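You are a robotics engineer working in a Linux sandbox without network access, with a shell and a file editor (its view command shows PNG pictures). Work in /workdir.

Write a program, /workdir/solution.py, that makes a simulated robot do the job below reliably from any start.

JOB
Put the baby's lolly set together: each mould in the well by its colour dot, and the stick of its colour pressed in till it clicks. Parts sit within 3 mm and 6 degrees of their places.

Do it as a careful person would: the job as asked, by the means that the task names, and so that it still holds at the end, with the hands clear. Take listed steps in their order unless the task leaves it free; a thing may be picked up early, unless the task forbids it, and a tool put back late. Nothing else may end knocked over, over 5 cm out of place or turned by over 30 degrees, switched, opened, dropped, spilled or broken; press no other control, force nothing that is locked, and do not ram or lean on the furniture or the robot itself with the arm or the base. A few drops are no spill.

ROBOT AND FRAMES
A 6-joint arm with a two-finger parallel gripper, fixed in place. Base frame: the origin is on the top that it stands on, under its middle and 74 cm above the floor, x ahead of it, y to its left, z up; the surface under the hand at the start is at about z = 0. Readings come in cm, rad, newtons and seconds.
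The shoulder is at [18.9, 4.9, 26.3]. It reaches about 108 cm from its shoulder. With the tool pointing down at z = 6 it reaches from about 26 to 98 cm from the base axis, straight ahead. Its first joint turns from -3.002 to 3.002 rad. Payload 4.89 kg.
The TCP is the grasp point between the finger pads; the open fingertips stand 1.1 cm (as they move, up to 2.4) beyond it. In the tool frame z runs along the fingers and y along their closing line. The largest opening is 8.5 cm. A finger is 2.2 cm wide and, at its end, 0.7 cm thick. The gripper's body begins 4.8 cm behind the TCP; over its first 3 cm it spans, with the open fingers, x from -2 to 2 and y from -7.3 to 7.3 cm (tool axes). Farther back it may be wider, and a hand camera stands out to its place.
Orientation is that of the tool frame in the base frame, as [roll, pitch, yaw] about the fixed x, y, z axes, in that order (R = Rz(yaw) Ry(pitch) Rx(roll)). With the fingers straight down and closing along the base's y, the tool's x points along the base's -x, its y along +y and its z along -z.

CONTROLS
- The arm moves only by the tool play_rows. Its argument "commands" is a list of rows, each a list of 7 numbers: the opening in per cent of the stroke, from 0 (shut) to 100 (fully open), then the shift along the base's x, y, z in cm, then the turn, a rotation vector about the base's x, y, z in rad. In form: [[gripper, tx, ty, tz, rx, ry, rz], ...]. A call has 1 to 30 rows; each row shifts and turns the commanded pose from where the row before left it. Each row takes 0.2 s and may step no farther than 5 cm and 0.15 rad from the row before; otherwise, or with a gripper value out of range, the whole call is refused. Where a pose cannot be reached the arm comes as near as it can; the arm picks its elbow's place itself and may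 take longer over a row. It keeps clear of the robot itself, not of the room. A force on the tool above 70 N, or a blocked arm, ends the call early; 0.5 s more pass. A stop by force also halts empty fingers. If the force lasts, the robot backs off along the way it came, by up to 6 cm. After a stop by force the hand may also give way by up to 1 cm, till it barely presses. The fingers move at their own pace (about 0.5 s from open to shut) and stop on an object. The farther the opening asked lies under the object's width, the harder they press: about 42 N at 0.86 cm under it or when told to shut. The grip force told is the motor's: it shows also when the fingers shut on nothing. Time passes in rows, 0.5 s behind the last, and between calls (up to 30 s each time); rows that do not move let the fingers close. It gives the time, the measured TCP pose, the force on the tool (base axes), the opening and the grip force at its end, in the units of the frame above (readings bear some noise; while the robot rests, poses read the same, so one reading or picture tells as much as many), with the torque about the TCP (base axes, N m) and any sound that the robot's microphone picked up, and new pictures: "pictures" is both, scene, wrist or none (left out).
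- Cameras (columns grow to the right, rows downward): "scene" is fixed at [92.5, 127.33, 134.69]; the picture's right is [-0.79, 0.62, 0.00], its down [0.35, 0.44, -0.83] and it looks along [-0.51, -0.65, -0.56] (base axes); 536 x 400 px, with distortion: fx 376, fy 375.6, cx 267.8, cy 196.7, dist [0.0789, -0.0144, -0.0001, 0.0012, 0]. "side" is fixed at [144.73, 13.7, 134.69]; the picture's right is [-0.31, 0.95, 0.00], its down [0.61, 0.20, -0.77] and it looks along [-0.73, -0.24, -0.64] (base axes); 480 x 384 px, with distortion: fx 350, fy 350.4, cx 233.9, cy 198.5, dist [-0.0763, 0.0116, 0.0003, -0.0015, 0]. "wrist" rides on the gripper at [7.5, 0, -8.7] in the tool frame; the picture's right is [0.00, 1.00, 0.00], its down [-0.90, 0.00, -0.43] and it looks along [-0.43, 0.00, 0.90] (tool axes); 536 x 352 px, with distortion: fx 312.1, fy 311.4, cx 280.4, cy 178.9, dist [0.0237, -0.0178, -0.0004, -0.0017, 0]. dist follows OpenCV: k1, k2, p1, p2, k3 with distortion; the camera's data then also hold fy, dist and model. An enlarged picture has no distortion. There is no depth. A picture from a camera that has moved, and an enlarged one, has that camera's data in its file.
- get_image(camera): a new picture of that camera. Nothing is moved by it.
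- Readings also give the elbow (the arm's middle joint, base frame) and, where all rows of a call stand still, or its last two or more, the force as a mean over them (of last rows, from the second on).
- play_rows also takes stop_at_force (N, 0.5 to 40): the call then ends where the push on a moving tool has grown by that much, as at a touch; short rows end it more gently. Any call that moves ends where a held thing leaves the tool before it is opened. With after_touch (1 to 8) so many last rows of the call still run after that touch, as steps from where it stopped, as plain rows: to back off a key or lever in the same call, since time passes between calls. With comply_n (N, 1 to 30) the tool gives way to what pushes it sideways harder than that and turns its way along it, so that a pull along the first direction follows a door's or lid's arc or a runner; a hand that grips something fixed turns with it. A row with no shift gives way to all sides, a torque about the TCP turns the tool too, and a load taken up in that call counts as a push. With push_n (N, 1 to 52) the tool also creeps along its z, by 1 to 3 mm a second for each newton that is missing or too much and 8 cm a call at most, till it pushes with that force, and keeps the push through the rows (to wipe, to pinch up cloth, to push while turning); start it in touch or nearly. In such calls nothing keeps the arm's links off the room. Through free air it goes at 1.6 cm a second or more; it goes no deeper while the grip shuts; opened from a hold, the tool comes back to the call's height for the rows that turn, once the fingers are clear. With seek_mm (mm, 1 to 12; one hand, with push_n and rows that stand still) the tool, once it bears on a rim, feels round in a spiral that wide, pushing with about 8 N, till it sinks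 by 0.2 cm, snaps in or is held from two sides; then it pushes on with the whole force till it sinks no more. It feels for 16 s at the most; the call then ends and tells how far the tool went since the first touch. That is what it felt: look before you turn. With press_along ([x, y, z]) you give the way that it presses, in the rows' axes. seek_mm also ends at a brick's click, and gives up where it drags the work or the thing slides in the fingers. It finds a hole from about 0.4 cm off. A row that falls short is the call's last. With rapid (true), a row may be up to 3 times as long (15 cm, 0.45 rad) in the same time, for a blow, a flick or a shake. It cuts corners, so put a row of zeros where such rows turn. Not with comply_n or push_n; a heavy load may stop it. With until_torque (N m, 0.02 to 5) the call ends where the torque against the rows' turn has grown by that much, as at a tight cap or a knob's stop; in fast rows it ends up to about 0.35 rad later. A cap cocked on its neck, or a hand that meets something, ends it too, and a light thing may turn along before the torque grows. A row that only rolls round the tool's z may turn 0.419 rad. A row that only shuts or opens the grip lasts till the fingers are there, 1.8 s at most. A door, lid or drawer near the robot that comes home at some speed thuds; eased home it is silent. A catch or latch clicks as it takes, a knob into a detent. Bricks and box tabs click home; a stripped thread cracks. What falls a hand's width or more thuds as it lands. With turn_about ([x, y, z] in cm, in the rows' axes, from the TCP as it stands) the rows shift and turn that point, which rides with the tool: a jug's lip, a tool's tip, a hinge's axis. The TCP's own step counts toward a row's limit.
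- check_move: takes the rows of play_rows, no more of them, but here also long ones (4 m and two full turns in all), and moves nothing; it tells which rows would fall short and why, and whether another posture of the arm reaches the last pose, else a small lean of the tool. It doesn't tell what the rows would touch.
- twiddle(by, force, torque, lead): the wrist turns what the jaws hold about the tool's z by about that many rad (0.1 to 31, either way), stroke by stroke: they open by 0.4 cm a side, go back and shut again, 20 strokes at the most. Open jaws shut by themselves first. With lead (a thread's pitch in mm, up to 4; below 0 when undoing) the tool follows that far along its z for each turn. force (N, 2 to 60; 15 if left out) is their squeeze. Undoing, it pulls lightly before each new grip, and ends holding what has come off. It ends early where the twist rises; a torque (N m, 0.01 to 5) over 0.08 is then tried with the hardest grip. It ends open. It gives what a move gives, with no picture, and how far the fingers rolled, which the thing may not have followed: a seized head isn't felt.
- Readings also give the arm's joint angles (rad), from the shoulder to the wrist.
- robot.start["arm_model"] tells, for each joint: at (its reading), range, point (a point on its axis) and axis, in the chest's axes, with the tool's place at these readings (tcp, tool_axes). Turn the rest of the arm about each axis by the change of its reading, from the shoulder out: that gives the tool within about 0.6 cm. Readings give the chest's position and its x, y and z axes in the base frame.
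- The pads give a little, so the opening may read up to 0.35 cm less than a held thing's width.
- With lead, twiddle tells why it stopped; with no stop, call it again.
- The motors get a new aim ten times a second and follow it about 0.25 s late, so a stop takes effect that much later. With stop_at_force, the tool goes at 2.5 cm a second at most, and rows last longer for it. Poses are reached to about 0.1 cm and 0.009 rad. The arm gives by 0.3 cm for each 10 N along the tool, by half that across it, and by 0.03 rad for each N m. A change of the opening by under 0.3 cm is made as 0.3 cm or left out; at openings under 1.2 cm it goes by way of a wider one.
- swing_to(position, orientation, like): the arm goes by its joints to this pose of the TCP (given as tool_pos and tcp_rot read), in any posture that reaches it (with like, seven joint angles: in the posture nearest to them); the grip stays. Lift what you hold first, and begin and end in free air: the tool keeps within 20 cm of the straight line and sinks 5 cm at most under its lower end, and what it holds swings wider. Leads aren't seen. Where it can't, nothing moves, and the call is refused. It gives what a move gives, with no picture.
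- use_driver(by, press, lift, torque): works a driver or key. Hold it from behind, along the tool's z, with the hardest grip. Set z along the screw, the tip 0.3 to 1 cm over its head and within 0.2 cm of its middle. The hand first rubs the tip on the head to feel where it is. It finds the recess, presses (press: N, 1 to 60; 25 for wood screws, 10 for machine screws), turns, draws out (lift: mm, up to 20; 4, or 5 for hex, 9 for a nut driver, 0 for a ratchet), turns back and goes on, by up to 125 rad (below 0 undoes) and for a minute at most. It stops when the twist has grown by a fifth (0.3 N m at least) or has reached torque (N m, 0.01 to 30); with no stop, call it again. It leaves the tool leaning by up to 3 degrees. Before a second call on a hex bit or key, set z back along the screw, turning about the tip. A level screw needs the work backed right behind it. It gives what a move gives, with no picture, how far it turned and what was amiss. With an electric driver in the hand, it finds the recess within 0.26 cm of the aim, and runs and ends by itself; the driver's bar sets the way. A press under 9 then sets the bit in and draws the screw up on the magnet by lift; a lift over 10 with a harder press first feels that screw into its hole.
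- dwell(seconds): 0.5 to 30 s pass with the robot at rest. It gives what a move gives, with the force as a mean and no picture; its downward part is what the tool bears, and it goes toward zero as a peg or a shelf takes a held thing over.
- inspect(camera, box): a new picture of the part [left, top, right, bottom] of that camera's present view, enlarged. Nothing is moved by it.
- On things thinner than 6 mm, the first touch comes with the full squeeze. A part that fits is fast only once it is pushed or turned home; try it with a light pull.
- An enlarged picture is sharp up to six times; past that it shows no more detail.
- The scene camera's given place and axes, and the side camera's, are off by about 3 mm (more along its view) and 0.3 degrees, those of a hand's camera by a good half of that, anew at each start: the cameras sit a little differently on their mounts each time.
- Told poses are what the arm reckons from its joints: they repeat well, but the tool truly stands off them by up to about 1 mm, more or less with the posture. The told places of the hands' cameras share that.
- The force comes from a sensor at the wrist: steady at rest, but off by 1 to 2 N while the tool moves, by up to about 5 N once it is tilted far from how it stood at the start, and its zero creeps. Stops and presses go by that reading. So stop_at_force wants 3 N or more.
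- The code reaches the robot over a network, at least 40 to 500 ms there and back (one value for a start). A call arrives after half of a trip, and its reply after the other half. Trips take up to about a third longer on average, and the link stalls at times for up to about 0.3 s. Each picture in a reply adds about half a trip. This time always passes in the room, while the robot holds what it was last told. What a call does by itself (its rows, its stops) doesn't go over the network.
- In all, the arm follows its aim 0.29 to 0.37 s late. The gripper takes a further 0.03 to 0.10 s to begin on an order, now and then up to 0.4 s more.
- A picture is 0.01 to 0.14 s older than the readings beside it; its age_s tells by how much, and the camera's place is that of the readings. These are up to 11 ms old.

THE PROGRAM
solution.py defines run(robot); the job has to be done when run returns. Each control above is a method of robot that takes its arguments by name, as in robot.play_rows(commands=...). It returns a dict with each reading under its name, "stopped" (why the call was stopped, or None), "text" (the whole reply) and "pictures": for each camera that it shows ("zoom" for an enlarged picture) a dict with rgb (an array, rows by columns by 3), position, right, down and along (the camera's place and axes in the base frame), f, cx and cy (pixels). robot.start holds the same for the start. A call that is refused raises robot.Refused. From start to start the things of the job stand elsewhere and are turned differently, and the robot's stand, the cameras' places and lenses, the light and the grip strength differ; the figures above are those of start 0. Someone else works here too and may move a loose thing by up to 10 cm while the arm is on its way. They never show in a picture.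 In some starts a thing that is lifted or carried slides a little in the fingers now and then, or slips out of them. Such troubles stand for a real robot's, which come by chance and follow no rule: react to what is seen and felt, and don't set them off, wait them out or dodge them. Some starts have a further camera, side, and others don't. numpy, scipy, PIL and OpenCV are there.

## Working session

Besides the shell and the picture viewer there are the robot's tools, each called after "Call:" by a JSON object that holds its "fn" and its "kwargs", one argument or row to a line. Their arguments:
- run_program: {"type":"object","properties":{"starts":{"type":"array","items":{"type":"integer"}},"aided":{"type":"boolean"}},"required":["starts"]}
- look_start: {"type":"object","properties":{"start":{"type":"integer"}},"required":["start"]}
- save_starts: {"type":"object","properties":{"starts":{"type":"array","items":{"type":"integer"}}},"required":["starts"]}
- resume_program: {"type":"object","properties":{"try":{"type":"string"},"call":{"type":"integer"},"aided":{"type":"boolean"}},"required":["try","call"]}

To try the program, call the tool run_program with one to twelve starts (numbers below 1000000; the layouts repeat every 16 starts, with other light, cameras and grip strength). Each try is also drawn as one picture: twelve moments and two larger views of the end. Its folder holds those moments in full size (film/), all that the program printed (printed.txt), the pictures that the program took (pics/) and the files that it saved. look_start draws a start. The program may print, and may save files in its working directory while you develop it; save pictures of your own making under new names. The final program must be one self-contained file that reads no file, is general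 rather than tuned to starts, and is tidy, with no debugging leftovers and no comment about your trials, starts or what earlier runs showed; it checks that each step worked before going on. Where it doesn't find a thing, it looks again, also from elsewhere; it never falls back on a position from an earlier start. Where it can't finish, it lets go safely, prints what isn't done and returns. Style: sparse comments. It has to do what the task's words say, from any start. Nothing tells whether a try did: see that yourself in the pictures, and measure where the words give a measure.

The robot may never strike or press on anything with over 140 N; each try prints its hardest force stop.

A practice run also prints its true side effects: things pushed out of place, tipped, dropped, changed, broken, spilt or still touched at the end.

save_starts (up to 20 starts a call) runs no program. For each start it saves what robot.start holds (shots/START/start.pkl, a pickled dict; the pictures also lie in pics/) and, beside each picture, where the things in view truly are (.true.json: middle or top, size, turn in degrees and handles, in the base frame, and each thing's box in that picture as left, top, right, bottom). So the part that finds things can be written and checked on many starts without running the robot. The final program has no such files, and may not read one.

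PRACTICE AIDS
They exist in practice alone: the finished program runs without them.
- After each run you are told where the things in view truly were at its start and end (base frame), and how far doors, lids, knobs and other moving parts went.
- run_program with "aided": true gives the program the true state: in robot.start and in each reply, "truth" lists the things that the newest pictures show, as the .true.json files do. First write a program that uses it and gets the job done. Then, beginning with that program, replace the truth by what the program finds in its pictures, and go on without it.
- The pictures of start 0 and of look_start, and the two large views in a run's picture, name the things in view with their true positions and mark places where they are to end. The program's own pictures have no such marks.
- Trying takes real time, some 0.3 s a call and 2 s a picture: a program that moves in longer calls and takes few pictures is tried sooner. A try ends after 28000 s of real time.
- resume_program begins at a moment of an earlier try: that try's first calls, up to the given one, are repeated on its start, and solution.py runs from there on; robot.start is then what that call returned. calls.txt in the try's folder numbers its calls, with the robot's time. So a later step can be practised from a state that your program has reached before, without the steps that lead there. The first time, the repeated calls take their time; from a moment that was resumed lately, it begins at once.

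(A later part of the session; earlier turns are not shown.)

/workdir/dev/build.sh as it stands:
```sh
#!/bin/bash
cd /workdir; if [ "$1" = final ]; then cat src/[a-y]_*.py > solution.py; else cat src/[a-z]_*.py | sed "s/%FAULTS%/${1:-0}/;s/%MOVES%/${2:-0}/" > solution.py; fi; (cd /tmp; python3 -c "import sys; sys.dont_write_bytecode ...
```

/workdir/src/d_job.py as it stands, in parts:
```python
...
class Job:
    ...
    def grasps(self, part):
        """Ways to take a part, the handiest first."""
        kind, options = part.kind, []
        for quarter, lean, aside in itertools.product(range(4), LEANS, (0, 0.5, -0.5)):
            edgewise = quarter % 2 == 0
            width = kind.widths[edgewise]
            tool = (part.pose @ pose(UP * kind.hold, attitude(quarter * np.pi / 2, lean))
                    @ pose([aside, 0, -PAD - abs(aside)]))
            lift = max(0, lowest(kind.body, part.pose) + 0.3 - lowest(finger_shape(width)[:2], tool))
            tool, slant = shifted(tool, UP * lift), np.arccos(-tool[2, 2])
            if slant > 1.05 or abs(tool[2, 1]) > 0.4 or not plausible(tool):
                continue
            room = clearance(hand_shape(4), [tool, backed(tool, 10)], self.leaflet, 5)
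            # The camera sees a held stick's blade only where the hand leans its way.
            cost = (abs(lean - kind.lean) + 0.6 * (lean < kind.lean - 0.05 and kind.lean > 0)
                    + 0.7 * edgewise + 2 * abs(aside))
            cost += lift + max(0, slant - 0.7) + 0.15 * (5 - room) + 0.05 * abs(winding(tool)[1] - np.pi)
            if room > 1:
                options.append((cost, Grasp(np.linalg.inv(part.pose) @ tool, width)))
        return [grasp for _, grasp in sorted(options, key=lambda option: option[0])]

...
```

```bash
cd /workdir; awk '$1<385' runs/027_start5009/trace.txt | grep -v "check \|stand True\|open_for" | cut -c1-220
```

```text
 276.3 #1 _follow<press 4 [42.10 8.92 11.33] F [-0.9 -0.1 -0.9] M [-0.03 -0.16 0.01] w 1.22 18.9 j7 0.712 
 277.8 #2 _follow<press 4 [42.09 8.91 10.92] F [-1.2 -0.1 -0.1] M [-0.01 -0.16 0.02] w 1.22 18.6 j7 0.712 
 278.9 #3 _follow<press 2 [42.09 8.92 10.71] F [-0.7 0.0 -0.1] M [0.00 -0.10 0.00] w 1.22 19.3 j7 0.712 
 279.9 #4 _follow<press 2 [42.10 8.93 10.70] F [-1.3 -0.1 5.8] M [0.02 -0.11 0.01] w 1.22 18.4 j7 0.714 
 281.0 #5 _follow<press 2 [42.12 8.92 10.70] F [-2.1 -1.3 12.3] M [0.03 -0.06 0.01] w 1.22 18.7 j7 0.714 
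 281.9 #6 _follow<press 1 [42.12 8.90 10.71] F [-3.8 -1.4 14.9] M [-0.02 -0.14 -0.03] w 1.22 18.8 j7 0.714 
 282.7 #7 _follow<press 1 [42.12 8.89 10.71] F [-3.9 -1.3 17.1] M [-0.03 -0.17 -0.04] w 1.22 18.2 j7 0.716 
 283.6 #8 _follow<press 1 [42.13 8.85 10.69] F [-4.3 -3.0 20.3] M [-0.12 -0.17 -0.04] w 1.22 18.5 j7 0.714 
 284.5 #9 _follow<press 1 [42.05 8.90 10.78] F [-0.7 -0.1 -0.3] M [0.00 -0.11 -0.01] w 1.22 18.1 j7 0.712 
 284.5 !!!! green stick: the stick stands on the rim
 286.5 #10 _follow<withdraw 7 [42.05 8.90 20.38] F [-0.8 0.1 -1.0] M [-0.04 -0.14 -0.02] w 1.22 18.6 j7 0.712 
 287.4 #11 _follow<handle 1 [42.06 8.91 20.37] F [-0.8 0.3 -1.2] M [-0.08 -0.16 -0.02] w 1.22 18.4 j7 0.712 
 289.6 #13 _follow<travel 7 [41.13 9.70 19.72] F [0.1 0.4 -1.0] M [-0.01 0.03 0.00] w 1.22 18.6 j7 0.541 
 289.6 #14 LOOK v001 see_stand<deliver drift [0.01 -0.02 -0.02] bearing 140 slant 6
 292.0 #17 _follow<travel 7 [42.09 8.95 20.44] F [-1.1 -0.2 -0.4] M [0.01 -0.16 0.02] w 1.22 18.4 j7 0.716 
 292.0 #18 LOOK v002 take_stock<hover drift [-0.01 0.01 -0.00] bearing 140 slant 25
 292.0      stand False 0 [41.86 9.14 3.60] 50.38 shift [0.000 0.000 0.000] mount [0.21 -0.01 0.08]
 292.0      fit take_stock<hover green stick score 0.96 [42.58 8.65 16.75] yaw 50.5 tilt 0.2 | err [0.08 -0.05 -0.05] yaw 0.5 true tilt 0 slide [-0.14 0.08 -0.10 0.00 0.00 -0.00]
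 292.0 #19 LOOK v003 check_mould<deliver drift [-0.01 0.01 -0.00] bearing 140 slant 25
 292.0      fit check_mould<deliver green mould score 0.74 [41.90 8.10 3.90] yaw 64.4 tilt 0.1 | err [-0.20 -0.10 0.20] yaw -0.6 true tilt 5 moved [0.787 0.246]
 292.0      fit check_mould<deliver green mould score 1.00 [42.04 8.50 4.09] yaw 61.8 tilt 7.9 | err [-0.06 0.30 0.39] yaw -3.2 true tilt 5 moved [0.843 0.242]
 292.0 !!!! green stick: the green mould has left its place
 293.3 #20 _follow<withdraw 1 [42.09 8.95 20.44] F [-1.4 0.0 -0.7] M [-0.01 -0.21 0.02] w 1.22 18.8 j7 0.716 
 298.4 #23 _follow<travel 21 [33.68 -25.83 20.36] F [-0.6 0.2 0.5] M [-0.07 -0.08 -0.07] w 1.22 19.1 j7 -2.251 
 298.4 #24 LOOK v004 take_stock<hover drift [0.00 0.02 -0.06] bearing 228 slant 25
 298.4      fit take_stock<hover green stick score 0.99 [34.08 -25.48 16.70] yaw 138.1 tilt 0.3 | err [0.08 0.12 -0.00] yaw 0.1 true tilt 0 slide [-0.10 -0.05 -0.15 0.00 0.00 -0.00]
 299.4 #25 _follow<park 1 [33.69 -25.83 20.39] F [-0.7 0.1 0.6] M [-0.07 -0.08 -0.06] w 1.22 18.8 j7 -2.25 
 306.1 #26 _follow<lower 30 [33.67 -25.85 8.81] F [-0.5 0.3 0.6] M [-0.10 -0.06 -0.06] w 1.22 18.4 j7 -2.251 
 307.1 #27 _follow<lower 3 [33.67 -25.86 8.78] F [-1.0 0.3 1.4] M [-0.09 -0.11 -0.09] w 1.22 18.9 j7 -2.251 stopped in row 2: the force on the tool changed by as much as was asked; the commanded pose now lies on the row'
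 308.6 #28 _follow<release 3 [33.67 -25.86 8.78] F [-1.0 0.3 0.9] M [-0.09 -0.11 -0.08] w 1.94 0.0 j7 -2.251 
 310.3 #29 _follow<release 5 [31.63 -28.03 15.18] F [-1.2 0.3 0.3] M [-0.07 -0.16 -0.11] w 1.94 0.1 j7 -2.316 
 317.0 #31 _follow<around 30 [46.21 12.68 25.33] F [-0.3 0.6 -1.0] M [-0.09 -0.03 0.03] w 1.52 0.1 j7 2.342 
 317.0 #32 LOOK v005 around<seek drift [0.03 -0.01 -0.00] bearing 47 slant 6
 320.5 #34 _follow<around 13 [39.04 12.94 25.39] F [0.2 0.0 -0.9] M [0.02 0.01 -0.01] w 1.52 0.0 j7 0.951 
 320.5 #35 LOOK v006 around<seek drift [-0.05 -0.01 0.04] bearing 128 slant 6
 323.8 #37 _follow<around 12 [45.88 9.65 25.63] F [-0.1 0.6 -1.0] M [-0.07 0.03 0.04] w 1.52 0.1 j7 -0.325 
 323.8 #38 LOOK v007 around<seek drift [0.01 0.01 -0.04] bearing 197 slant 14
 327.5 #40 _follow<around 14 [43.12 3.21 25.38] F [0.4 0.6 -0.1] M [-0.06 0.06 0.01] w 1.52 0.0 j7 -2.039 
 327.5 #41 LOOK v008 around<seek drift [-0.01 0.02 0.03] bearing -83 slant 6
 327.5      find green mould 0.69 [41.99 8.07 3.56] yaw 64.0 tilt 0.0 | err [-0.11 -0.13 -0.14] yaw -1.0 true tilt 5
 327.5      find green mould 0.69 [41.99 8.07 3.57] yaw 64.0 tilt 0.0 | err [-0.11 -0.13 -0.13] yaw -1.0 true tilt 5
 327.5      find green mould 0.69 [41.99 8.07 3.57] yaw 63.9 tilt 0.0 | err [-0.11 -0.13 -0.13] yaw -1.1 true tilt 5
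 327.5      find green mould 0.69 [41.99 8.07 3.56] yaw 63.9 tilt 0.0 | err [-0.11 -0.13 -0.14] yaw -1.1 true tilt 5
 327.5      fit finds<sort_out green mould score 0.76 [42.02 8.10 3.82] yaw 65.1 tilt 0.2 | err [-0.08 -0.10 0.12] yaw 0.1 true tilt 5 moved [0.846 0.258]
 327.5      fit finds<sort_out green mould score 1.00 [42.13 8.19 3.58] yaw 63.2 tilt 4.3 | err [0.03 -0.01 -0.12] yaw -1.8 true tilt 5 moved [0.974 0.236]
 347.1 #46 _follow<approach 19 [41.37 7.53 17.07] F [-0.1 0.1 -0.5] M [-0.01 -0.03 0.00] w 4.33 0.2 j7 0.257 
 347.1 APPROACH green mould homes w 2.7 lean 0 calls 5 cpu 0.3
 347.1 #47 LOOK v009 pick<handle drift [0.00 0.00 0.02] bearing 153 slant 4
 347.1      fit remeasure<pick green mould score 0.91 [42.18 8.16 3.58] yaw 64.1 tilt 4.3 | err [0.08 -0.04 -0.12] yaw -0.9 true tilt 5 moved [0.060 0.016]
 350.3 #48 _follow<pick 12 [41.71 7.77 11.54] F [-0.4 -0.3 -0.7] M [0.05 -0.07 -0.02] w 4.33 0.0 j7 0.246 
 350.3 #49 LOOK v010 pick<handle drift [-0.01 0.01 -0.01] bearing 154 slant 4
 350.3      fit remeasure<pick green mould score 0.96 [42.20 8.17 3.59] yaw 63.1 tilt 4.4 | err [0.10 -0.03 -0.11] yaw -1.9 true tilt 5 moved [0.023 0.018]
 352.9 #50 _follow<pick 9 [41.96 7.99 7.05] F [-0.3 0.3 -0.3] M [-0.03 -0.05 -0.02] w 4.33 0.1 j7 0.276 
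 352.9 #51 LOOK v011 pick<handle drift [-0.02 -0.01 -0.02] bearing 153 slant 4
 352.9      fit remeasure<pick green mould score 0.98 [42.19 8.16 3.59] yaw 61.2 tilt 4.4 | err [0.09 -0.04 -0.11] yaw -3.8 true tilt 5 moved [0.019 0.032]
 354.0 #52 _follow<pick 1 [41.97 7.99 7.05] F [-0.4 0.2 -0.5] M [-0.01 -0.06 0.01] w 4.33 0.0 j7 0.318 
 354.0    MOVED lolly stand [41.8, 9.2, 1.8] -130.0 0 -> [41.3, 8.7, 1.8] -130.0 0
 354.0    MOVED red lolly mould [49.9, 17.6, 3.9] -130.0 0 -> [49.6, 17.0, 3.9] -131.0 0
 354.0    MOVED yellow lolly mould [46.1, 13.2, 3.9] -129.0 0 -> [45.7, 12.5, 3.9] -130.0 0
 354.0    MOVED green lolly mould [42.1, 8.2, 3.7] -115.0 5 -> [42.0, 8.1, 4.0] -128.0 3
 354.0    MOVED red lolly stick [49.9, 17.7, 6.5] -130.0 0 -> [49.5, 17.0, 6.5] -131.0 0
 354.0    MOVED yellow lolly stick [46.1, 13.2, 6.5] -129.0 1 -> [45.7, 12.6, 6.5] -131.0 1
 355.6 #53 _follow<clasp 3 [41.93 7.93 7.03] F [-2.0 -2.0 -1.1] M [-0.10 0.03 -0.02] w 2.77 18.2 j7 0.314 
 358.1 #54 _follow<handle 9 [41.94 8.01 19.18] F [0.0 0.0 -1.1] M [0.03 -0.02 -0.02] w 2.77 17.7 j7 0.314 
 359.7 #56 _follow<travel 4 [41.24 9.78 19.25] F [0.1 0.2 -0.5] M [0.00 0.01 0.01] w 2.77 17.7 j7 0.552 
 359.7 #57 LOOK v012 see_stand<deliver drift [0.01 -0.04 0.01] bearing 140 slant 6
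 359.7    SLID green mould [-0.00 0.00 3.50] -> [0.17 0.03 2.98] true tilt 9 thought 6
 361.5 #60 _follow<travel 3 [42.04 8.22 19.13] F [-0.1 0.3 -1.1] M [-0.04 -0.01 -0.01] w 2.77 17.3 j7 0.557 
 361.5 #61 LOOK v013 take_stock<hover drift [0.02 0.02 0.02] bearing 140 slant 0
 361.5      fit take_stock<hover green mould score 0.74 [42.00 8.42 16.06] yaw 48.6 tilt 3.8 | err [0.10 0.02 -0.04] yaw 5.6 true tilt 4 slide [-0.04 0.15 -0.42 0.01 0.07 0.02]
 365.8 #62 _follow<seat 16 [42.06 8.23 11.62] F [-0.4 -0.1 -0.9] M [0.02 -0.06 0.01] w 2.77 17.4 j7 0.557 
 365.8 #63 LOOK v014 take_stock<seat drift [0.03 0.02 0.02] bearing 140 slant 0
 365.8      fit take_stock<seat green mould score 0.81 [42.07 8.35 8.38] yaw 48.7 tilt 4.3 | err [0.17 -0.05 -0.22] yaw 5.7 true tilt 4 slide [-0.16 0.11 -0.25 0.01 0.07 0.02]
 367.0 #64 _follow<seat 2 [41.80 8.24 10.90] F [-0.7 -0.1 -1.2] M [0.01 -0.11 0.01] w 2.77 17.7 j7 0.562 
 371.3 #65 _follow<seat 18 [41.85 8.20 6.91] F [0.0 -0.2 0.3] M [0.02 -0.03 0.00] w 2.74 17.8 j7 0.562 stopped in row 18: the force on the tool changed by as much as was asked; the commanded pose now lies on the row's li
 372.7 #66 _follow<release 3 [41.85 8.20 6.90] F [-0.4 -0.2 -0.5] M [0.03 -0.06 0.00] w 3.46 0.1 j7 0.562 
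 374.4 #67 _follow<release 5 [41.44 8.48 13.93] F [-0.3 -0.2 -1.6] M [0.00 -0.07 -0.01] w 3.46 0.0 j7 0.569 
 374.4 #68 LOOK v015 handle<attempt drift [0.01 -0.01 0.04] bearing 141 slant 4
 374.4      fit inspect<handle green mould score 1.00 [41.91 8.23 3.91] yaw 44.1 tilt 0.0 | err [0.01 0.03 0.01] yaw 0.1 true tilt 0 moved [0.113 0.096]
 380.8 #73 _follow<approach 18 [30.81 -28.99 17.98] F [-0.6 0.0 0.3] M [-0.04 -0.08 -0.04] w 2.85 0.2 j7 -2.339 
 380.8 APPROACH green stick homes w 1.2 lean 25 calls 5 cpu 0.3
 380.8 #74 LOOK v016 pick<handle drift [-0.03 0.01 -0.02] bearing 228 slant 25
 380.8      fit remeasure<pick green stick score 1.00 [34.06 -25.53 5.07] yaw 137.7 tilt 0.0 | err [0.06 0.07 -0.03] yaw -0.3 true tilt 0 moved [0.077 0.005]
 384.0 #75 _follow<pick 12 [32.43 -27.32 12.98] F [-0.8 0.3 0.8] M [-0.10 -0.10 -0.07] w 2.85 0.1 j7 -2.279 
 384.0 #76 LOOK v017 pick<handle drift [-0.02 -0.02 -0.01] bearing 228 slant 25
 384.0      fit remeasure<pick green stick score 1.00 [34.01 -25.50 5.05] yaw 137.7 tilt 0.1 | err [0.01 0.10 -0.05] yaw -0.3 true tilt 0 moved [0.064 0.001]
```

```bash
cd /workdir; sed -i 's/np.arccos(-tool\[2, 2\])/np.pi - tilt(tool)/' src/d_job.py; grep -n "arccos\|arcsin" src/[a-y]_*.py; dev/build.sh; df -h /workdir | tail -1
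```

```text
src/a_vision.py:76:    return float(np.arccos(np.clip(frame[2, 2], -1, 1)))
src/b_arm.py:34:    first = heading(wrist) - np.arcsin(min(1, WRIST_OFFSET / np.linalg.norm(wrist)))
1464 solution.py
/dev/vda        252G  7.4G   74G  10% /
```

Call:
{"fn": "run_program", "kwargs": {
  "starts": [5011,6001,6003,6009,6012,6013,6014,6015,6016,6018,6020,6021],
  "aided": false
}}

```text
start 5011: the program ran to its end; ended at 519 s after 374 calls; force stops 0; side effects: none; picture: runs/028_start5011/film.png
truly, at the start (base frame, cm): lolly stand middle [49.3, -19.2, 1.8], turned -161.0 degrees; red lolly mould middle [84.9, -21.5, 3.5], turned -168.0 degrees; yellow lolly mould middle [72.3, -15.0, 3.5], turned -168.0 degrees; green lolly mould middle [83.0, -12.7, 3.5], turned -168.0 degrees; blue lolly mould middle [74.2, -23.8, 3.5], turned -168.0 degrees; purple lolly mould middle [78.6, -18.2, 3.5], turned -168.0 degrees; red lolly stick middle [18.5, -34.4, 5.1], turned -102.0 degrees; yellow lolly stick middle [21.8, -18.5, 5.1], turned -102.0 degrees; green lolly stick middle [19.6, -29.1, 5.1], turned -102.0 degrees; blue lolly stick middle [22.9, -13.2, 5.1], turned -102.0 degrees; purple lolly stick middle [20.7, -23.8, 5.1], turned -102.0 degrees; leaflet middle [50.2, -46.4, 13.3], turned 180.0 degrees; cream stick tray middle [20.7, -23.8, 2.8], turned 168.0 degrees
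truly, at the end (base frame, cm): lolly stand middle [49.3, -19.2, 1.8], turned -161.0 degrees; red lolly mould middle [60.5, -16.0, 3.9], turned -160.0 degrees; yellow lolly mould middle [55.1, -18.0, 3.9], turned -160.0 degrees; green lolly mould middle [49.5, -19.8, 3.9], turned -160.0 degrees; blue lolly mould middle [44.1, -21.8, 3.9], turned -160.0 degrees; purple lolly mould middle [38.7, -23.7, 3.9], turned -160.0 degrees; red lolly stick middle [60.5, -16.0, 6.5], turned 19.0 degrees; yellow lolly stick middle [55.1, -17.9, 6.5], turned 19.0 degrees; green lolly stick middle [49.6, -19.8, 6.5], turned 19.0 degrees; blue lolly stick middle [44.1, -21.8, 6.5], turned 19.0 degrees; purple lolly stick middle [38.6, -23.7, 6.5], turned 20.0 degrees; leaflet middle [50.2, -46.4, 13.3], turned 180.0 degrees; cream stick tray middle [20.7, -23.8, 2.8], turned 168.0 degrees; cream mould tray middle [78.6, -18.2, 0.7], turned -168.0 degrees
519 s (call 374): The lolly set is put together.

start 6001: the program ran to its end; ended at 614 s after 420 calls; force stops 0; side effects: none; picture: runs/028_start6001/film.png
truly, at the start (base frame, cm): lolly stand middle [41.8, 9.1, 1.8], turned -130.0 degrees; red lolly mould middle [75.8, 26.1, 3.5], turned -143.0 degrees; yellow lolly mould middle [61.6, 26.6, 3.5], turned -143.0 degrees; green lolly mould middle [70.3, 33.3, 3.5], turned -143.0 degrees; blue lolly mould middle [67.0, 19.5, 3.5], turned -143.0 degrees; purple lolly mould middle [68.7, 26.4, 3.5], turned -143.0 degrees; red lolly stick middle [34.0, -25.5, 5.1], turned -42.0 degrees; yellow lolly stick middle [22.0, -14.6, 5.1], turned -42.0 degrees; green lolly stick middle [30.0, -21.9, 5.1], turned -42.0 degrees; blue lolly stick middle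 [18.0, -11.0, 5.1], turned -42.0 degrees; purple lolly stick middle [26.0, -18.3, 5.1], turned -42.0 degrees; leaflet middle [63.3, -12.3, 13.3], turned -135.0 degrees; cream stick tray middle [26.0, -18.3, 2.8], turned -132.0 degrees; cream mould tray middle [68.7, 26.4, 0.7], turned -143.0 degrees
truly, at the end (base frame, cm): lolly stand middle [41.8, 9.1, 1.8], turned -130.0 degrees; red lolly mould middle [49.8, 17.6, 3.9], turned -129.0 degrees; yellow lolly mould middle [46.1, 13.1, 3.9], turned -130.0 degrees; green lolly mould middle [42.4, 8.7, 3.9], turned -130.0 degrees; blue lolly mould middle [38.8, 4.2, 3.9], turned -129.0 degrees; purple lolly mould middle [35.0, -0.4, 3.9], turned -129.0 degrees; red lolly stick middle [49.8, 17.6, 6.5], turned -129.0 degrees; yellow lolly stick middle [46.0, 13.1, 6.5], turned -129.0 degrees; green lolly stick middle [42.3, 8.7, 6.6], turned 51.0 degrees; blue lolly stick middle [38.8, 4.3, 6.5], turned 51.0 degrees; purple lolly stick middle [35.1, -0.4, 6.5], turned -130.0 degrees; leaflet middle [63.3, -12.3, 13.3], turned -135.0 degrees; cream stick tray middle [26.0, -18.3, 2.8], turned -132.0 degrees; cream mould tray middle [68.7, 26.4, 0.7], turned -143.0 degrees
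614 s (call 420): The lolly set is put together.

start 6003: the program ran to its end; ended at 506 s after 374 calls; force stops 0; side effects: none; picture: runs/028_start6003/film.png
truly, at the start (base frame, cm): lolly stand middle [49.3, -19.2, 1.8], turned -161.0 degrees; red lolly mould middle [84.9, -21.5, 3.5], turned -168.0 degrees; yellow lolly mould middle [72.3, -15.0, 3.5], turned -168.0 degrees; green lolly mould middle [83.0, -12.7, 3.5], turned -168.0 degrees; blue lolly mould middle [74.2, -23.8, 3.5], turned -168.0 degrees; purple lolly mould middle [78.6, -18.2, 3.5], turned -168.0 degrees; red lolly stick middle [18.5, -34.4, 5.1], turned -102.0 degrees; yellow lolly stick middle [21.8, -18.5, 5.1], turned -102.0 degrees; green lolly stick middle [19.6, -29.1, 5.1], turned -102.0 degrees; blue lolly stick middle [22.9, -13.2, 5.1], turned -102.0 degrees; purple lolly stick middle [20.7, -23.8, 5.1], turned -102.0 degrees; cream mould tray middle [78.6, -18.2, 0.7], turned -168.0 degrees
truly, at the end (base frame, cm): lolly stand middle [49.3, -19.2, 1.8], turned -161.0 degrees; red lolly mould middle [60.5, -16.1, 3.9], turned -160.0 degrees; yellow lolly mould middle [55.1, -18.0, 3.9], turned -160.0 degrees; green lolly mould middle [49.6, -19.9, 3.9], turned -160.0 degrees; blue lolly mould middle [44.1, -21.8, 3.9], turned -160.0 degrees; purple lolly mould middle [38.7, -23.7, 3.9], turned -161.0 degrees; red lolly stick middle [60.5, -16.0, 6.5], turned 20.0 degrees; yellow lolly stick middle [55.1, -18.0, 6.5], turned 19.0 degrees; green lolly stick middle [49.6, -19.8, 6.6], turned 20.0 degrees; blue lolly stick middle [44.0, -21.8, 6.5], turned 20.0 degrees; purple lolly stick middle [38.7, -23.7, 6.5], turned 20.0 degrees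; leaflet middle [50.2, -46.4, 13.3], turned 180.0 degrees; cream stick tray middle [20.7, -23.8, 2.8], turned 168.0 degrees; cream mould tray middle [78.6, -18.2, 0.7], turned -168.0 degrees
506 s (call 374): The lolly set is put together.

start 6009: the program ran to its end; ended at 525 s after 367 calls; force stops 0; side effects: none; picture: runs/028_start6009/film.png
truly, at the start (base frame, cm): lolly stand middle [44.6, 6.4, 1.8], turned -135.0 degrees; red lolly mould middle [73.6, 26.2, 3.5], turned -135.0 degrees; yellow lolly mould middle [59.4, 24.8, 3.5], turned -135.0 degrees; green lolly mould middle [67.2, 32.6, 3.5], turned -135.0 degrees; blue lolly mould middle [65.8, 18.4, 3.5], turned -135.0 degrees; purple lolly mould middle [66.5, 25.5, 3.5], turned -135.0 degrees; red lolly stick middle [34.4, -25.0, 5.1], turned -52.0 degrees; yellow lolly stick middle [24.3, -12.3, 5.1], turned -52.0 degrees; green lolly stick middle [31.0, -20.8, 5.1], turned -52.0 degrees; blue lolly stick middle [20.9, -8.1, 5.1], turned -52.0 degrees; purple lolly stick middle [27.7, -16.6, 5.1], turned -52.0 degrees; leaflet middle [63.7, -12.2, 13.3], turned -135.0 degrees; cream stick tray middle [27.7, -16.6, 2.8], turned -142.0 degrees
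truly, at the end (base frame, cm): lolly stand middle [44.6, 6.4, 1.8], turned -135.0 degrees; red lolly mould middle [53.4, 14.1, 3.9], turned -135.0 degrees; yellow lolly mould middle [49.2, 10.1, 3.9], turned -134.0 degrees; green lolly mould middle [45.2, 5.8, 3.9], turned -134.0 degrees; blue lolly mould middle [41.1, 1.8, 3.9], turned -134.0 degrees; purple lolly mould middle [37.0, -2.5, 3.9], turned -135.0 degrees; red lolly stick middle [53.4, 14.1, 6.6], turned -135.0 degrees; yellow lolly stick middle [49.3, 10.0, 6.5], turned 45.0 degrees; green lolly stick middle [45.2, 5.8, 6.5], turned -135.0 degrees; blue lolly stick middle [41.1, 1.8, 6.5], turned 45.0 degrees; purple lolly stick middle [37.1, -2.5, 6.5], turned -135.0 degrees; leaflet middle [63.7, -12.2, 13.3], turned -135.0 degrees; cream stick tray middle [27.7, -16.6, 2.8], turned -142.0 degrees; cream mould tray middle [66.5, 25.5, 0.7], turned -135.0 degrees
525 s (call 367): The lolly set is put together.

start 6012: the program ran to its end; ended at 459 s after 373 calls; force stops 0; side effects: none; picture: runs/028_start6012/film.png
truly, at the start (base frame, cm): lolly stand middle [49.7, -23.8, 1.8], turned -175.0 degrees; red lolly mould middle [86.7, -33.3, 3.5], turned -170.0 degrees; yellow lolly mould middle [74.3, -26.4, 3.5], turned -170.0 degrees; green lolly mould middle [85.1, -24.5, 3.5], turned -170.0 degrees; blue lolly mould middle [75.9, -35.3, 3.5], turned -170.0 degrees; purple lolly mould middle [80.5, -29.9, 3.5], turned -170.0 degrees; red lolly stick middle [19.3, -41.1, 5.1], turned -101.0 degrees; yellow lolly stick middle [22.4, -25.2, 5.1], turned -101.0 degrees; green lolly stick middle [20.3, -35.8, 5.1], turned -101.0 degrees; blue lolly stick middle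 [23.4, -19.9, 5.1], turned -101.0 degrees; purple lolly stick middle [21.3, -30.5, 5.1], turned -101.0 degrees
truly, at the end (base frame, cm): lolly stand middle [49.7, -23.8, 1.8], turned -175.0 degrees; red lolly mould middle [61.4, -23.5, 3.9], turned -175.0 degrees; yellow lolly mould middle [55.6, -24.1, 3.9], turned -175.0 degrees; green lolly mould middle [49.9, -24.7, 3.9], turned -174.0 degrees; blue lolly mould middle [44.1, -25.2, 3.9], turned -174.0 degrees; purple lolly mould middle [38.3, -25.7, 3.9], turned -174.0 degrees; red lolly stick middle [61.4, -23.6, 6.6], turned 6.0 degrees; yellow lolly stick middle [55.6, -24.0, 6.5], turned 5.0 degrees; green lolly stick middle [49.9, -24.6, 6.5], turned 6.0 degrees; blue lolly stick middle [44.1, -25.2, 6.6], turned 6.0 degrees; purple lolly stick middle [38.2, -25.7, 6.6], turned 5.0 degrees; leaflet middle [50.2, -53.5, 13.3], turned 180.0 degrees; cream stick tray middle [21.3, -30.7, 2.8], turned 169.0 degrees; cream mould tray middle [80.5, -29.9, 0.7], turned -170.0 degrees
459 s (call 373): The lolly set is put together.

start 6013: the program ran to its end; ended at 645 s after 372 calls; force stops 0; side effects: none; picture: runs/028_start6013/film.png
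truly, at the start (base frame, cm): lolly stand middle [46.7, -23.5, 1.8], turned 180.0 degrees; red lolly mould middle [81.4, -28.3, 3.5], turned -178.0 degrees; yellow lolly mould middle [70.0, -19.8, 3.5], turned -178.0 degrees; green lolly mould middle [81.0, -19.3, 3.5], turned -178.0 degrees; blue lolly mould middle [70.4, -28.7, 3.5], turned -178.0 degrees; purple lolly mould middle [75.7, -24.0, 3.5], turned -178.0 degrees; red lolly stick middle [16.7, -38.6, 5.1], turned -94.0 degrees; yellow lolly stick middle [17.9, -22.4, 5.1], turned -94.0 degrees; green lolly stick middle [17.1, -33.2, 5.1], turned -94.0 degrees; blue lolly stick middle [18.3, -17.1, 5.1], turned -94.0 degrees; purple lolly stick middle [17.5, -27.8, 5.1], turned -94.0 degrees; leaflet middle [46.7, -50.0, 13.3], turned 180.0 degrees; cream stick tray middle [17.5, -27.8, 2.8], turned 176.0 degrees
truly, at the end (base frame, cm): lolly stand middle [46.7, -23.5, 1.8], turned -180.0 degrees; red lolly mould middle [58.3, -24.2, 3.9], turned 180.0 degrees; yellow lolly mould middle [52.5, -24.2, 3.9], turned 178.0 degrees; green lolly mould middle [46.7, -24.2, 3.9], turned -179.0 degrees; blue lolly mould middle [40.9, -24.3, 3.9], turned -180.0 degrees; purple lolly mould middle [35.0, -24.3, 3.9], turned 180.0 degrees; red lolly stick middle [58.3, -24.2, 6.5], turned 0.0 degrees; yellow lolly stick middle [52.5, -24.2, 6.5], turned 0.0 degrees; green lolly stick middle [46.7, -24.2, 6.5], turned 0.0 degrees; blue lolly stick middle [40.9, -24.2, 6.6], turned 0.0 degrees; purple lolly stick middle [35.0, -24.2, 6.6], turned 0.0 degrees; leaflet middle [46.7, -50.0, 13.3], turned 180.0 degrees; cream stick tray middle [17.5, -27.8, 2.8], turned 176.0 degrees; cream mould tray middle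 [75.7, -24.0, 0.7], turned -178.0 degrees
644 s (call 372): The lolly set is put together.

start 6014: the program ran to its end; ended at 442 s after 365 calls; force stops 0; side effects: none; picture: runs/028_start6014/film.png
truly, at the start (base frame, cm): lolly stand middle [46.7, -23.5, 1.8], turned 180.0 degrees; red lolly mould middle [81.8, -29.0, 3.5], turned -177.0 degrees; yellow lolly mould middle [70.3, -20.7, 3.5], turned -177.0 degrees; green lolly mould middle [81.3, -20.0, 3.5], turned -177.0 degrees; blue lolly mould middle [70.8, -29.7, 3.5], turned -177.0 degrees; purple lolly mould middle [76.1, -24.9, 3.5], turned -177.0 degrees; red lolly stick middle [19.7, -38.8, 5.1], turned -90.0 degrees; yellow lolly stick middle [19.7, -22.6, 5.1], turned -90.0 degrees; green lolly stick middle [19.7, -33.4, 5.1], turned -90.0 degrees; blue lolly stick middle [19.7, -17.2, 5.1], turned -90.0 degrees; purple lolly stick middle [19.7, -28.0, 5.1], turned -90.0 degrees; leaflet middle [46.7, -50.0, 13.3], turned 180.0 degrees; cream mould tray middle [76.1, -24.9, 0.7], turned -177.0 degrees
truly, at the end (base frame, cm): lolly stand middle [46.7, -23.5, 1.8], turned 180.0 degrees; red lolly mould middle [58.2, -24.3, 3.9], turned 180.0 degrees; yellow lolly mould middle [52.4, -24.3, 3.9], turned -180.0 degrees; green lolly mould middle [46.7, -24.3, 3.9], turned -180.0 degrees; blue lolly mould middle [40.9, -24.4, 3.9], turned -180.0 degrees; purple lolly mould middle [35.0, -24.2, 3.9], turned -180.0 degrees; red lolly stick middle [58.2, -24.4, 6.6], turned 0.0 degrees; yellow lolly stick middle [52.4, -24.2, 6.5], turned 0.0 degrees; green lolly stick middle [46.7, -24.3, 6.6], turned 0.0 degrees; blue lolly stick middle [40.9, -24.3, 6.6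], turned 0.0 degrees; purple lolly stick middle [35.0, -24.2, 6.6], turned 0.0 degrees; leaflet middle [46.7, -50.0, 13.3], turned 180.0 degrees; cream stick tray middle [19.7, -28.0, 2.8], turned -180.0 degrees; cream mould tray middle [76.1, -24.9, 0.7], turned -177.0 degrees
442 s (call 365): The lolly set is put together.

start 6015: the program ran to its end; ended at 486 s after 372 calls; force stops 0; side effects: none; picture: runs/028_start6015/film.png
truly, at the start (base frame, cm): lolly stand middle [46.5, -23.2, 1.8], turned -177.0 degrees; red lolly mould middle [81.2, -30.0, 3.5], turned 180.0 degrees; yellow lolly mould middle [70.2, -21.0, 3.5], turned 180.0 degrees; green lolly mould middle [81.2, -21.0, 3.5], turned 180.0 degrees; blue lolly mould middle [70.2, -30.0, 3.5], turned 180.0 degrees; purple lolly mould middle [75.7, -25.5, 3.5], turned 180.0 degrees; red lolly stick middle [14.3, -37.5, 5.1], turned -106.0 degrees; yellow lolly stick middle [18.7, -21.9, 5.1], turned -106.0 degrees; green lolly stick middle [15.8, -32.3, 5.1], turned -106.0 degrees; blue lolly stick middle [20.2, -16.7, 5.1], turned -106.0 degrees; purple lolly stick middle [17.2, -27.1, 5.1], turned -106.0 degrees; cream stick tray middle [17.2, -27.1, 2.8], turned 164.0 degrees; leaflet middle [46.7, -50.0, 13.3], turned 180.0 degrees
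truly, at the end (base frame, cm): lolly stand middle [46.5, -23.2, 1.8], turned -177.0 degrees; red lolly mould middle [58.2, -23.3, 3.9], turned -177.0 degrees; yellow lolly mould middle [52.4, -23.6, 3.9], turned -176.0 degrees; green lolly mould middle [46.6, -23.9, 3.9], turned -177.0 degrees; blue lolly mould middle [40.8, -24.3, 3.9], turned -177.0 degrees; purple lolly mould middle [35.0, -24.6, 3.9], turned -177.0 degrees; red lolly stick middle [58.2, -23.3, 6.5], turned 3.0 degrees; yellow lolly stick middle [52.4, -23.6, 6.5], turned 3.0 degrees; green lolly stick middle [46.6, -23.8, 6.6], turned 3.0 degrees; blue lolly stick middle [40.8, -24.2, 6.6], turned 3.0 degrees; purple lolly stick middle [35.0, -24.5, 6.6], turned 3.0 degrees; leaflet middle [46.7, -50.0, 13.3], turned 180.0 degrees; cream stick tray middle [17.2, -27.1, 2.8], turned 164.0 degrees; cream mould tray middle [75.7, -25.5, 0.7], turned 180.0 degrees
486 s (call 372): The lolly set is put together.

start 6016: the program ran to its end; ended at 443 s after 361 calls; force stops 0; side effects: none; picture: runs/028_start6016/film.png
truly, at the start (base frame, cm): lolly stand middle [46.7, -23.5, 1.8], turned 180.0 degrees; red lolly mould middle [83.2, -29.0, 3.5], turned -170.0 degrees; yellow lolly mould middle [70.8, -22.1, 3.5], turned -170.0 degrees; green lolly mould middle [81.6, -20.1, 3.5], turned -170.0 degrees; blue lolly mould middle [72.4, -30.9, 3.5], turned -170.0 degrees; purple lolly mould middle [77.0, -25.5, 3.5], turned -170.0 degrees; red lolly stick middle [15.8, -37.7, 5.1], turned -96.0 degrees; yellow lolly stick middle [17.6, -21.6, 5.1], turned -96.0 degrees; green lolly stick middle [16.4, -32.3, 5.1], turned -96.0 degrees; blue lolly stick middle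 [18.2, -16.2, 5.1], turned -96.0 degrees; purple lolly stick middle [17.0, -27.0, 5.1], turned -96.0 degrees; leaflet middle [46.9, -50.1, 13.3], turned 179.0 degrees; cream stick tray middle [17.0, -27.0, 2.8], turned 174.0 degrees
truly, at the end (base frame, cm): lolly stand middle [46.7, -23.5, 1.8], turned 180.0 degrees; red lolly mould middle [58.4, -24.4, 3.9], turned 178.0 degrees; yellow lolly mould middle [52.6, -24.3, 3.9], turned -180.0 degrees; green lolly mould middle [46.8, -24.3, 3.9], turned 179.0 degrees; blue lolly mould middle [41.0, -24.3, 3.9], turned 180.0 degrees; purple lolly mould middle [35.2, -24.3, 3.9], turned 180.0 degrees; red lolly stick middle [58.4, -24.3, 6.5], turned 0.0 degrees; yellow lolly stick middle [52.6, -24.3, 6.5], turned 0.0 degrees; green lolly stick middle [46.8, -24.3, 6.5], turned 0.0 degrees; blue lolly stick middle [41.0, -24.3, 6.5], turned 0.0 degrees; purple lolly stick middle [35.2, -24.2, 6.5], turned 0.0 degrees; leaflet middle [46.9, -50.1, 13.3], turned 179.0 degrees; cream stick tray middle [17.0, -26.9, 2.8], turned 174.0 degrees; cream mould tray middle [77.0, -25.5, 0.7], turned -170.0 degrees
443 s (call 361): The lolly set is put together.

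start 6018: the program ran to its end; ended at 493 s after 379 calls; force stops 0; side effects: none; picture: runs/028_start6018/film.png
truly, at the start (base frame, cm): lolly stand middle [50.3, -26.2, 1.8], turned 176.0 degrees; red lolly mould middle [87.3, -34.7, 3.5], turned -172.0 degrees; yellow lolly mould middle [75.1, -27.4, 3.5], turned -172.0 degrees; green lolly mould middle [86.0, -25.8, 3.5], turned -172.0 degrees; blue lolly mould middle [76.4, -36.3, 3.5], turned -172.0 degrees; purple lolly mould middle [81.2, -31.0, 3.5], turned -172.0 degrees; red lolly stick middle [22.1, -41.3, 5.1], turned -92.0 degrees; yellow lolly stick middle [22.6, -25.1, 5.1], turned -92.0 degrees; green lolly stick middle [22.2, -35.9, 5.1], turned -92.0 degrees; blue lolly stick middle [22.7, -19.7, 5.1], turned -92.0 degrees; purple lolly stick middle [22.4, -30.5, 5.1], turned -92.0 degrees
truly, at the end (base frame, cm): lolly stand middle [50.3, -26.2, 1.8], turned 176.0 degrees; red lolly mould middle [61.8, -27.8, 3.9], turned 176.0 degrees; yellow lolly mould middle [55.9, -27.4, 3.9], turned 176.0 degrees; green lolly mould middle [50.2, -27.0, 3.9], turned 176.0 degrees; blue lolly mould middle [44.4, -26.6, 3.9], turned 176.0 degrees; purple lolly mould middle [38.6, -26.2, 3.9], turned 176.0 degrees; red lolly stick middle [61.8, -27.8, 6.6], turned -4.0 degrees; yellow lolly stick middle [55.9, -27.4, 6.5], turned -4.0 degrees; green lolly stick middle [50.2, -27.0, 6.5], turned -4.0 degrees; blue lolly stick middle [44.4, -26.6, 6.6], turned -4.0 degrees; purple lolly stick middle [38.6, -26.1, 6.6], turned -4.0 degrees; leaflet middle [50.2, -53.5, 13.3], turned 180.0 degrees; cream stick tray middle [22.4, -30.5, 2.8], turned 178.0 degrees; cream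 mould tray middle [81.2, -31.0, 0.7], turned -172.0 degrees
493 s (call 379): The lolly set is put together.

start 6020: the program ran to its end; ended at 447 s after 368 calls; force stops 0; side effects: none; picture: runs/028_start6020/film.png
truly, at the start (base frame, cm): lolly stand middle [47.5, -20.7, 1.8], turned 159.0 degrees; red lolly mould middle [82.0, -31.4, 3.5], turned 180.0 degrees; yellow lolly mould middle [71.0, -22.3, 3.5], turned 180.0 degrees; green lolly mould middle [82.0, -22.4, 3.5], turned 180.0 degrees; blue lolly mould middle [71.0, -31.3, 3.5], turned 180.0 degrees; purple lolly mould middle [76.5, -26.9, 3.5], turned 180.0 degrees; red lolly stick middle [18.1, -38.7, 5.1], turned -91.0 degrees; yellow lolly stick middle [18.5, -22.5, 5.1], turned -91.0 degrees; green lolly stick middle [18.3, -33.3, 5.1], turned -91.0 degrees; blue lolly stick middle [18.6, -17.1, 5.1], turned -91.0 degrees; purple lolly stick middle [18.4, -27.9, 5.1], turned -91.0 degrees; leaflet middle [46.7, -50.0, 13.3], turned 180.0 degrees; cream stick tray middle [18.4, -27.9, 2.8], turned 179.0 degrees
truly, at the end (base frame, cm): lolly stand middle [47.5, -20.7, 1.8], turned 159.0 degrees; red lolly mould middle [58.0, -25.6, 3.9], turned 159.0 degrees; yellow lolly mould middle [52.5, -23.5, 3.9], turned 159.0 degrees; green lolly mould middle [47.2, -21.5, 3.9], turned 158.0 degrees; blue lolly mould middle [41.8, -19.4, 3.9], turned 159.0 degrees; purple lolly mould middle [36.3, -17.4, 3.9], turned 159.0 degrees; red lolly stick middle [58.0, -25.6, 6.5], turned -20.0 degrees; yellow lolly stick middle [52.6, -23.5, 6.6], turned -21.0 degrees; green lolly stick middle [47.2, -21.5, 6.6], turned -21.0 degrees; blue lolly stick middle [41.8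, -19.4, 6.5], turned -21.0 degrees; purple lolly stick middle [36.3, -17.4, 6.6], turned -21.0 degrees; leaflet middle [46.7, -50.0, 13.3], turned 180.0 degrees; cream stick tray middle [18.4, -28.0, 2.8], turned 179.0 degrees; cream mould tray middle [76.5, -26.9, 0.7], turned 180.0 degrees
447 s (call 368): The lolly set is put together.

start 6021: the program ran to its end; ended at 474 s after 369 calls; force stops 0; side effects: none; picture: runs/028_start6021/film.png
truly, at the start (base frame, cm): lolly stand middle [46.1, -22.0, 1.8], turned 178.0 degrees; red lolly mould middle [83.8, -31.7, 3.5], turned 170.0 degrees; yellow lolly mould middle [74.4, -21.0, 3.5], turned 170.0 degrees; green lolly mould middle [85.3, -22.8, 3.5], turned 170.0 degrees; blue lolly mould middle [72.9, -29.8, 3.5], turned 170.0 degrees; purple lolly mould middle [79.1, -26.3, 3.5], turned 170.0 degrees; red lolly stick middle [16.7, -38.2, 5.1], turned -98.0 degrees; yellow lolly stick middle [19.0, -22.2, 5.1], turned -98.0 degrees; green lolly stick middle [17.5, -32.9, 5.1], turned -98.0 degrees; blue lolly stick middle [19.8, -16.8, 5.1], turned -98.0 degrees; purple lolly stick middle [18.3, -27.5, 5.1], turned -98.0 degrees; leaflet middle [46.7, -50.0, 13.3], turned 180.0 degrees; cream stick tray middle [18.3, -27.5, 2.8], turned 172.0 degrees
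truly, at the end (base frame, cm): lolly stand middle [46.1, -22.0, 1.8], turned 178.0 degrees; red lolly mould middle [57.7, -23.1, 3.9], turned 179.0 degrees; yellow lolly mould middle [51.9, -23.0, 3.9], turned 178.0 degrees; green lolly mould middle [46.1, -22.7, 3.9], turned 178.0 degrees; blue lolly mould middle [40.2, -22.5, 3.9], turned 178.0 degrees; purple lolly mould middle [34.5, -22.4, 3.9], turned 178.0 degrees; red lolly stick middle [57.7, -23.1, 6.5], turned -2.0 degrees; yellow lolly stick middle [51.9, -22.9, 6.6], turned -2.0 degrees; green lolly stick middle [46.1, -22.7, 6.6], turned -2.0 degrees; blue lolly stick middle [40.2, -22.5, 6.6], turned -2.0 degrees; purple lolly stick middle [34.5, -22.3, 6.6], turned -2.0 degrees; leaflet middle [46.7, -50.0, 13.3], turned 180.0 degrees; cream stick tray middle [18.2, -27.5, 2.8], turned 172.0 degrees
474 s (call 369): The lolly set is put together.
```

```bash
cd /workdir && cat dev/build.sh && dev/build.sh final; wc -l solution.py; awk 'length>120' solution.py; grep -n "truth\|pickle\|_S\[\|open(" solution.py; python3 -c "import ast;ast.parse(open('solution.py').read())"; ls src
```

```text
#!/bin/bash
cd /workdir; if [ "$1" = final ]; then cat src/[a-y]_*.py > solution.py; else cat src/[a-z]_*.py | sed "s/%FAULTS%/${1:-0}/;s/%MOVES%/${2:-0}/" > solution.py; fi; (cd /tmp; python3 -c "import sys; sys.dont_write_bytecode=True; sys.path.insert(0,'/workdir'); import solution"); wc -l solution.py
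1335 solution.py
1335 solution.py
a_vision.py
b_arm.py
c_find.py
d_job.py
z_dev.py
```

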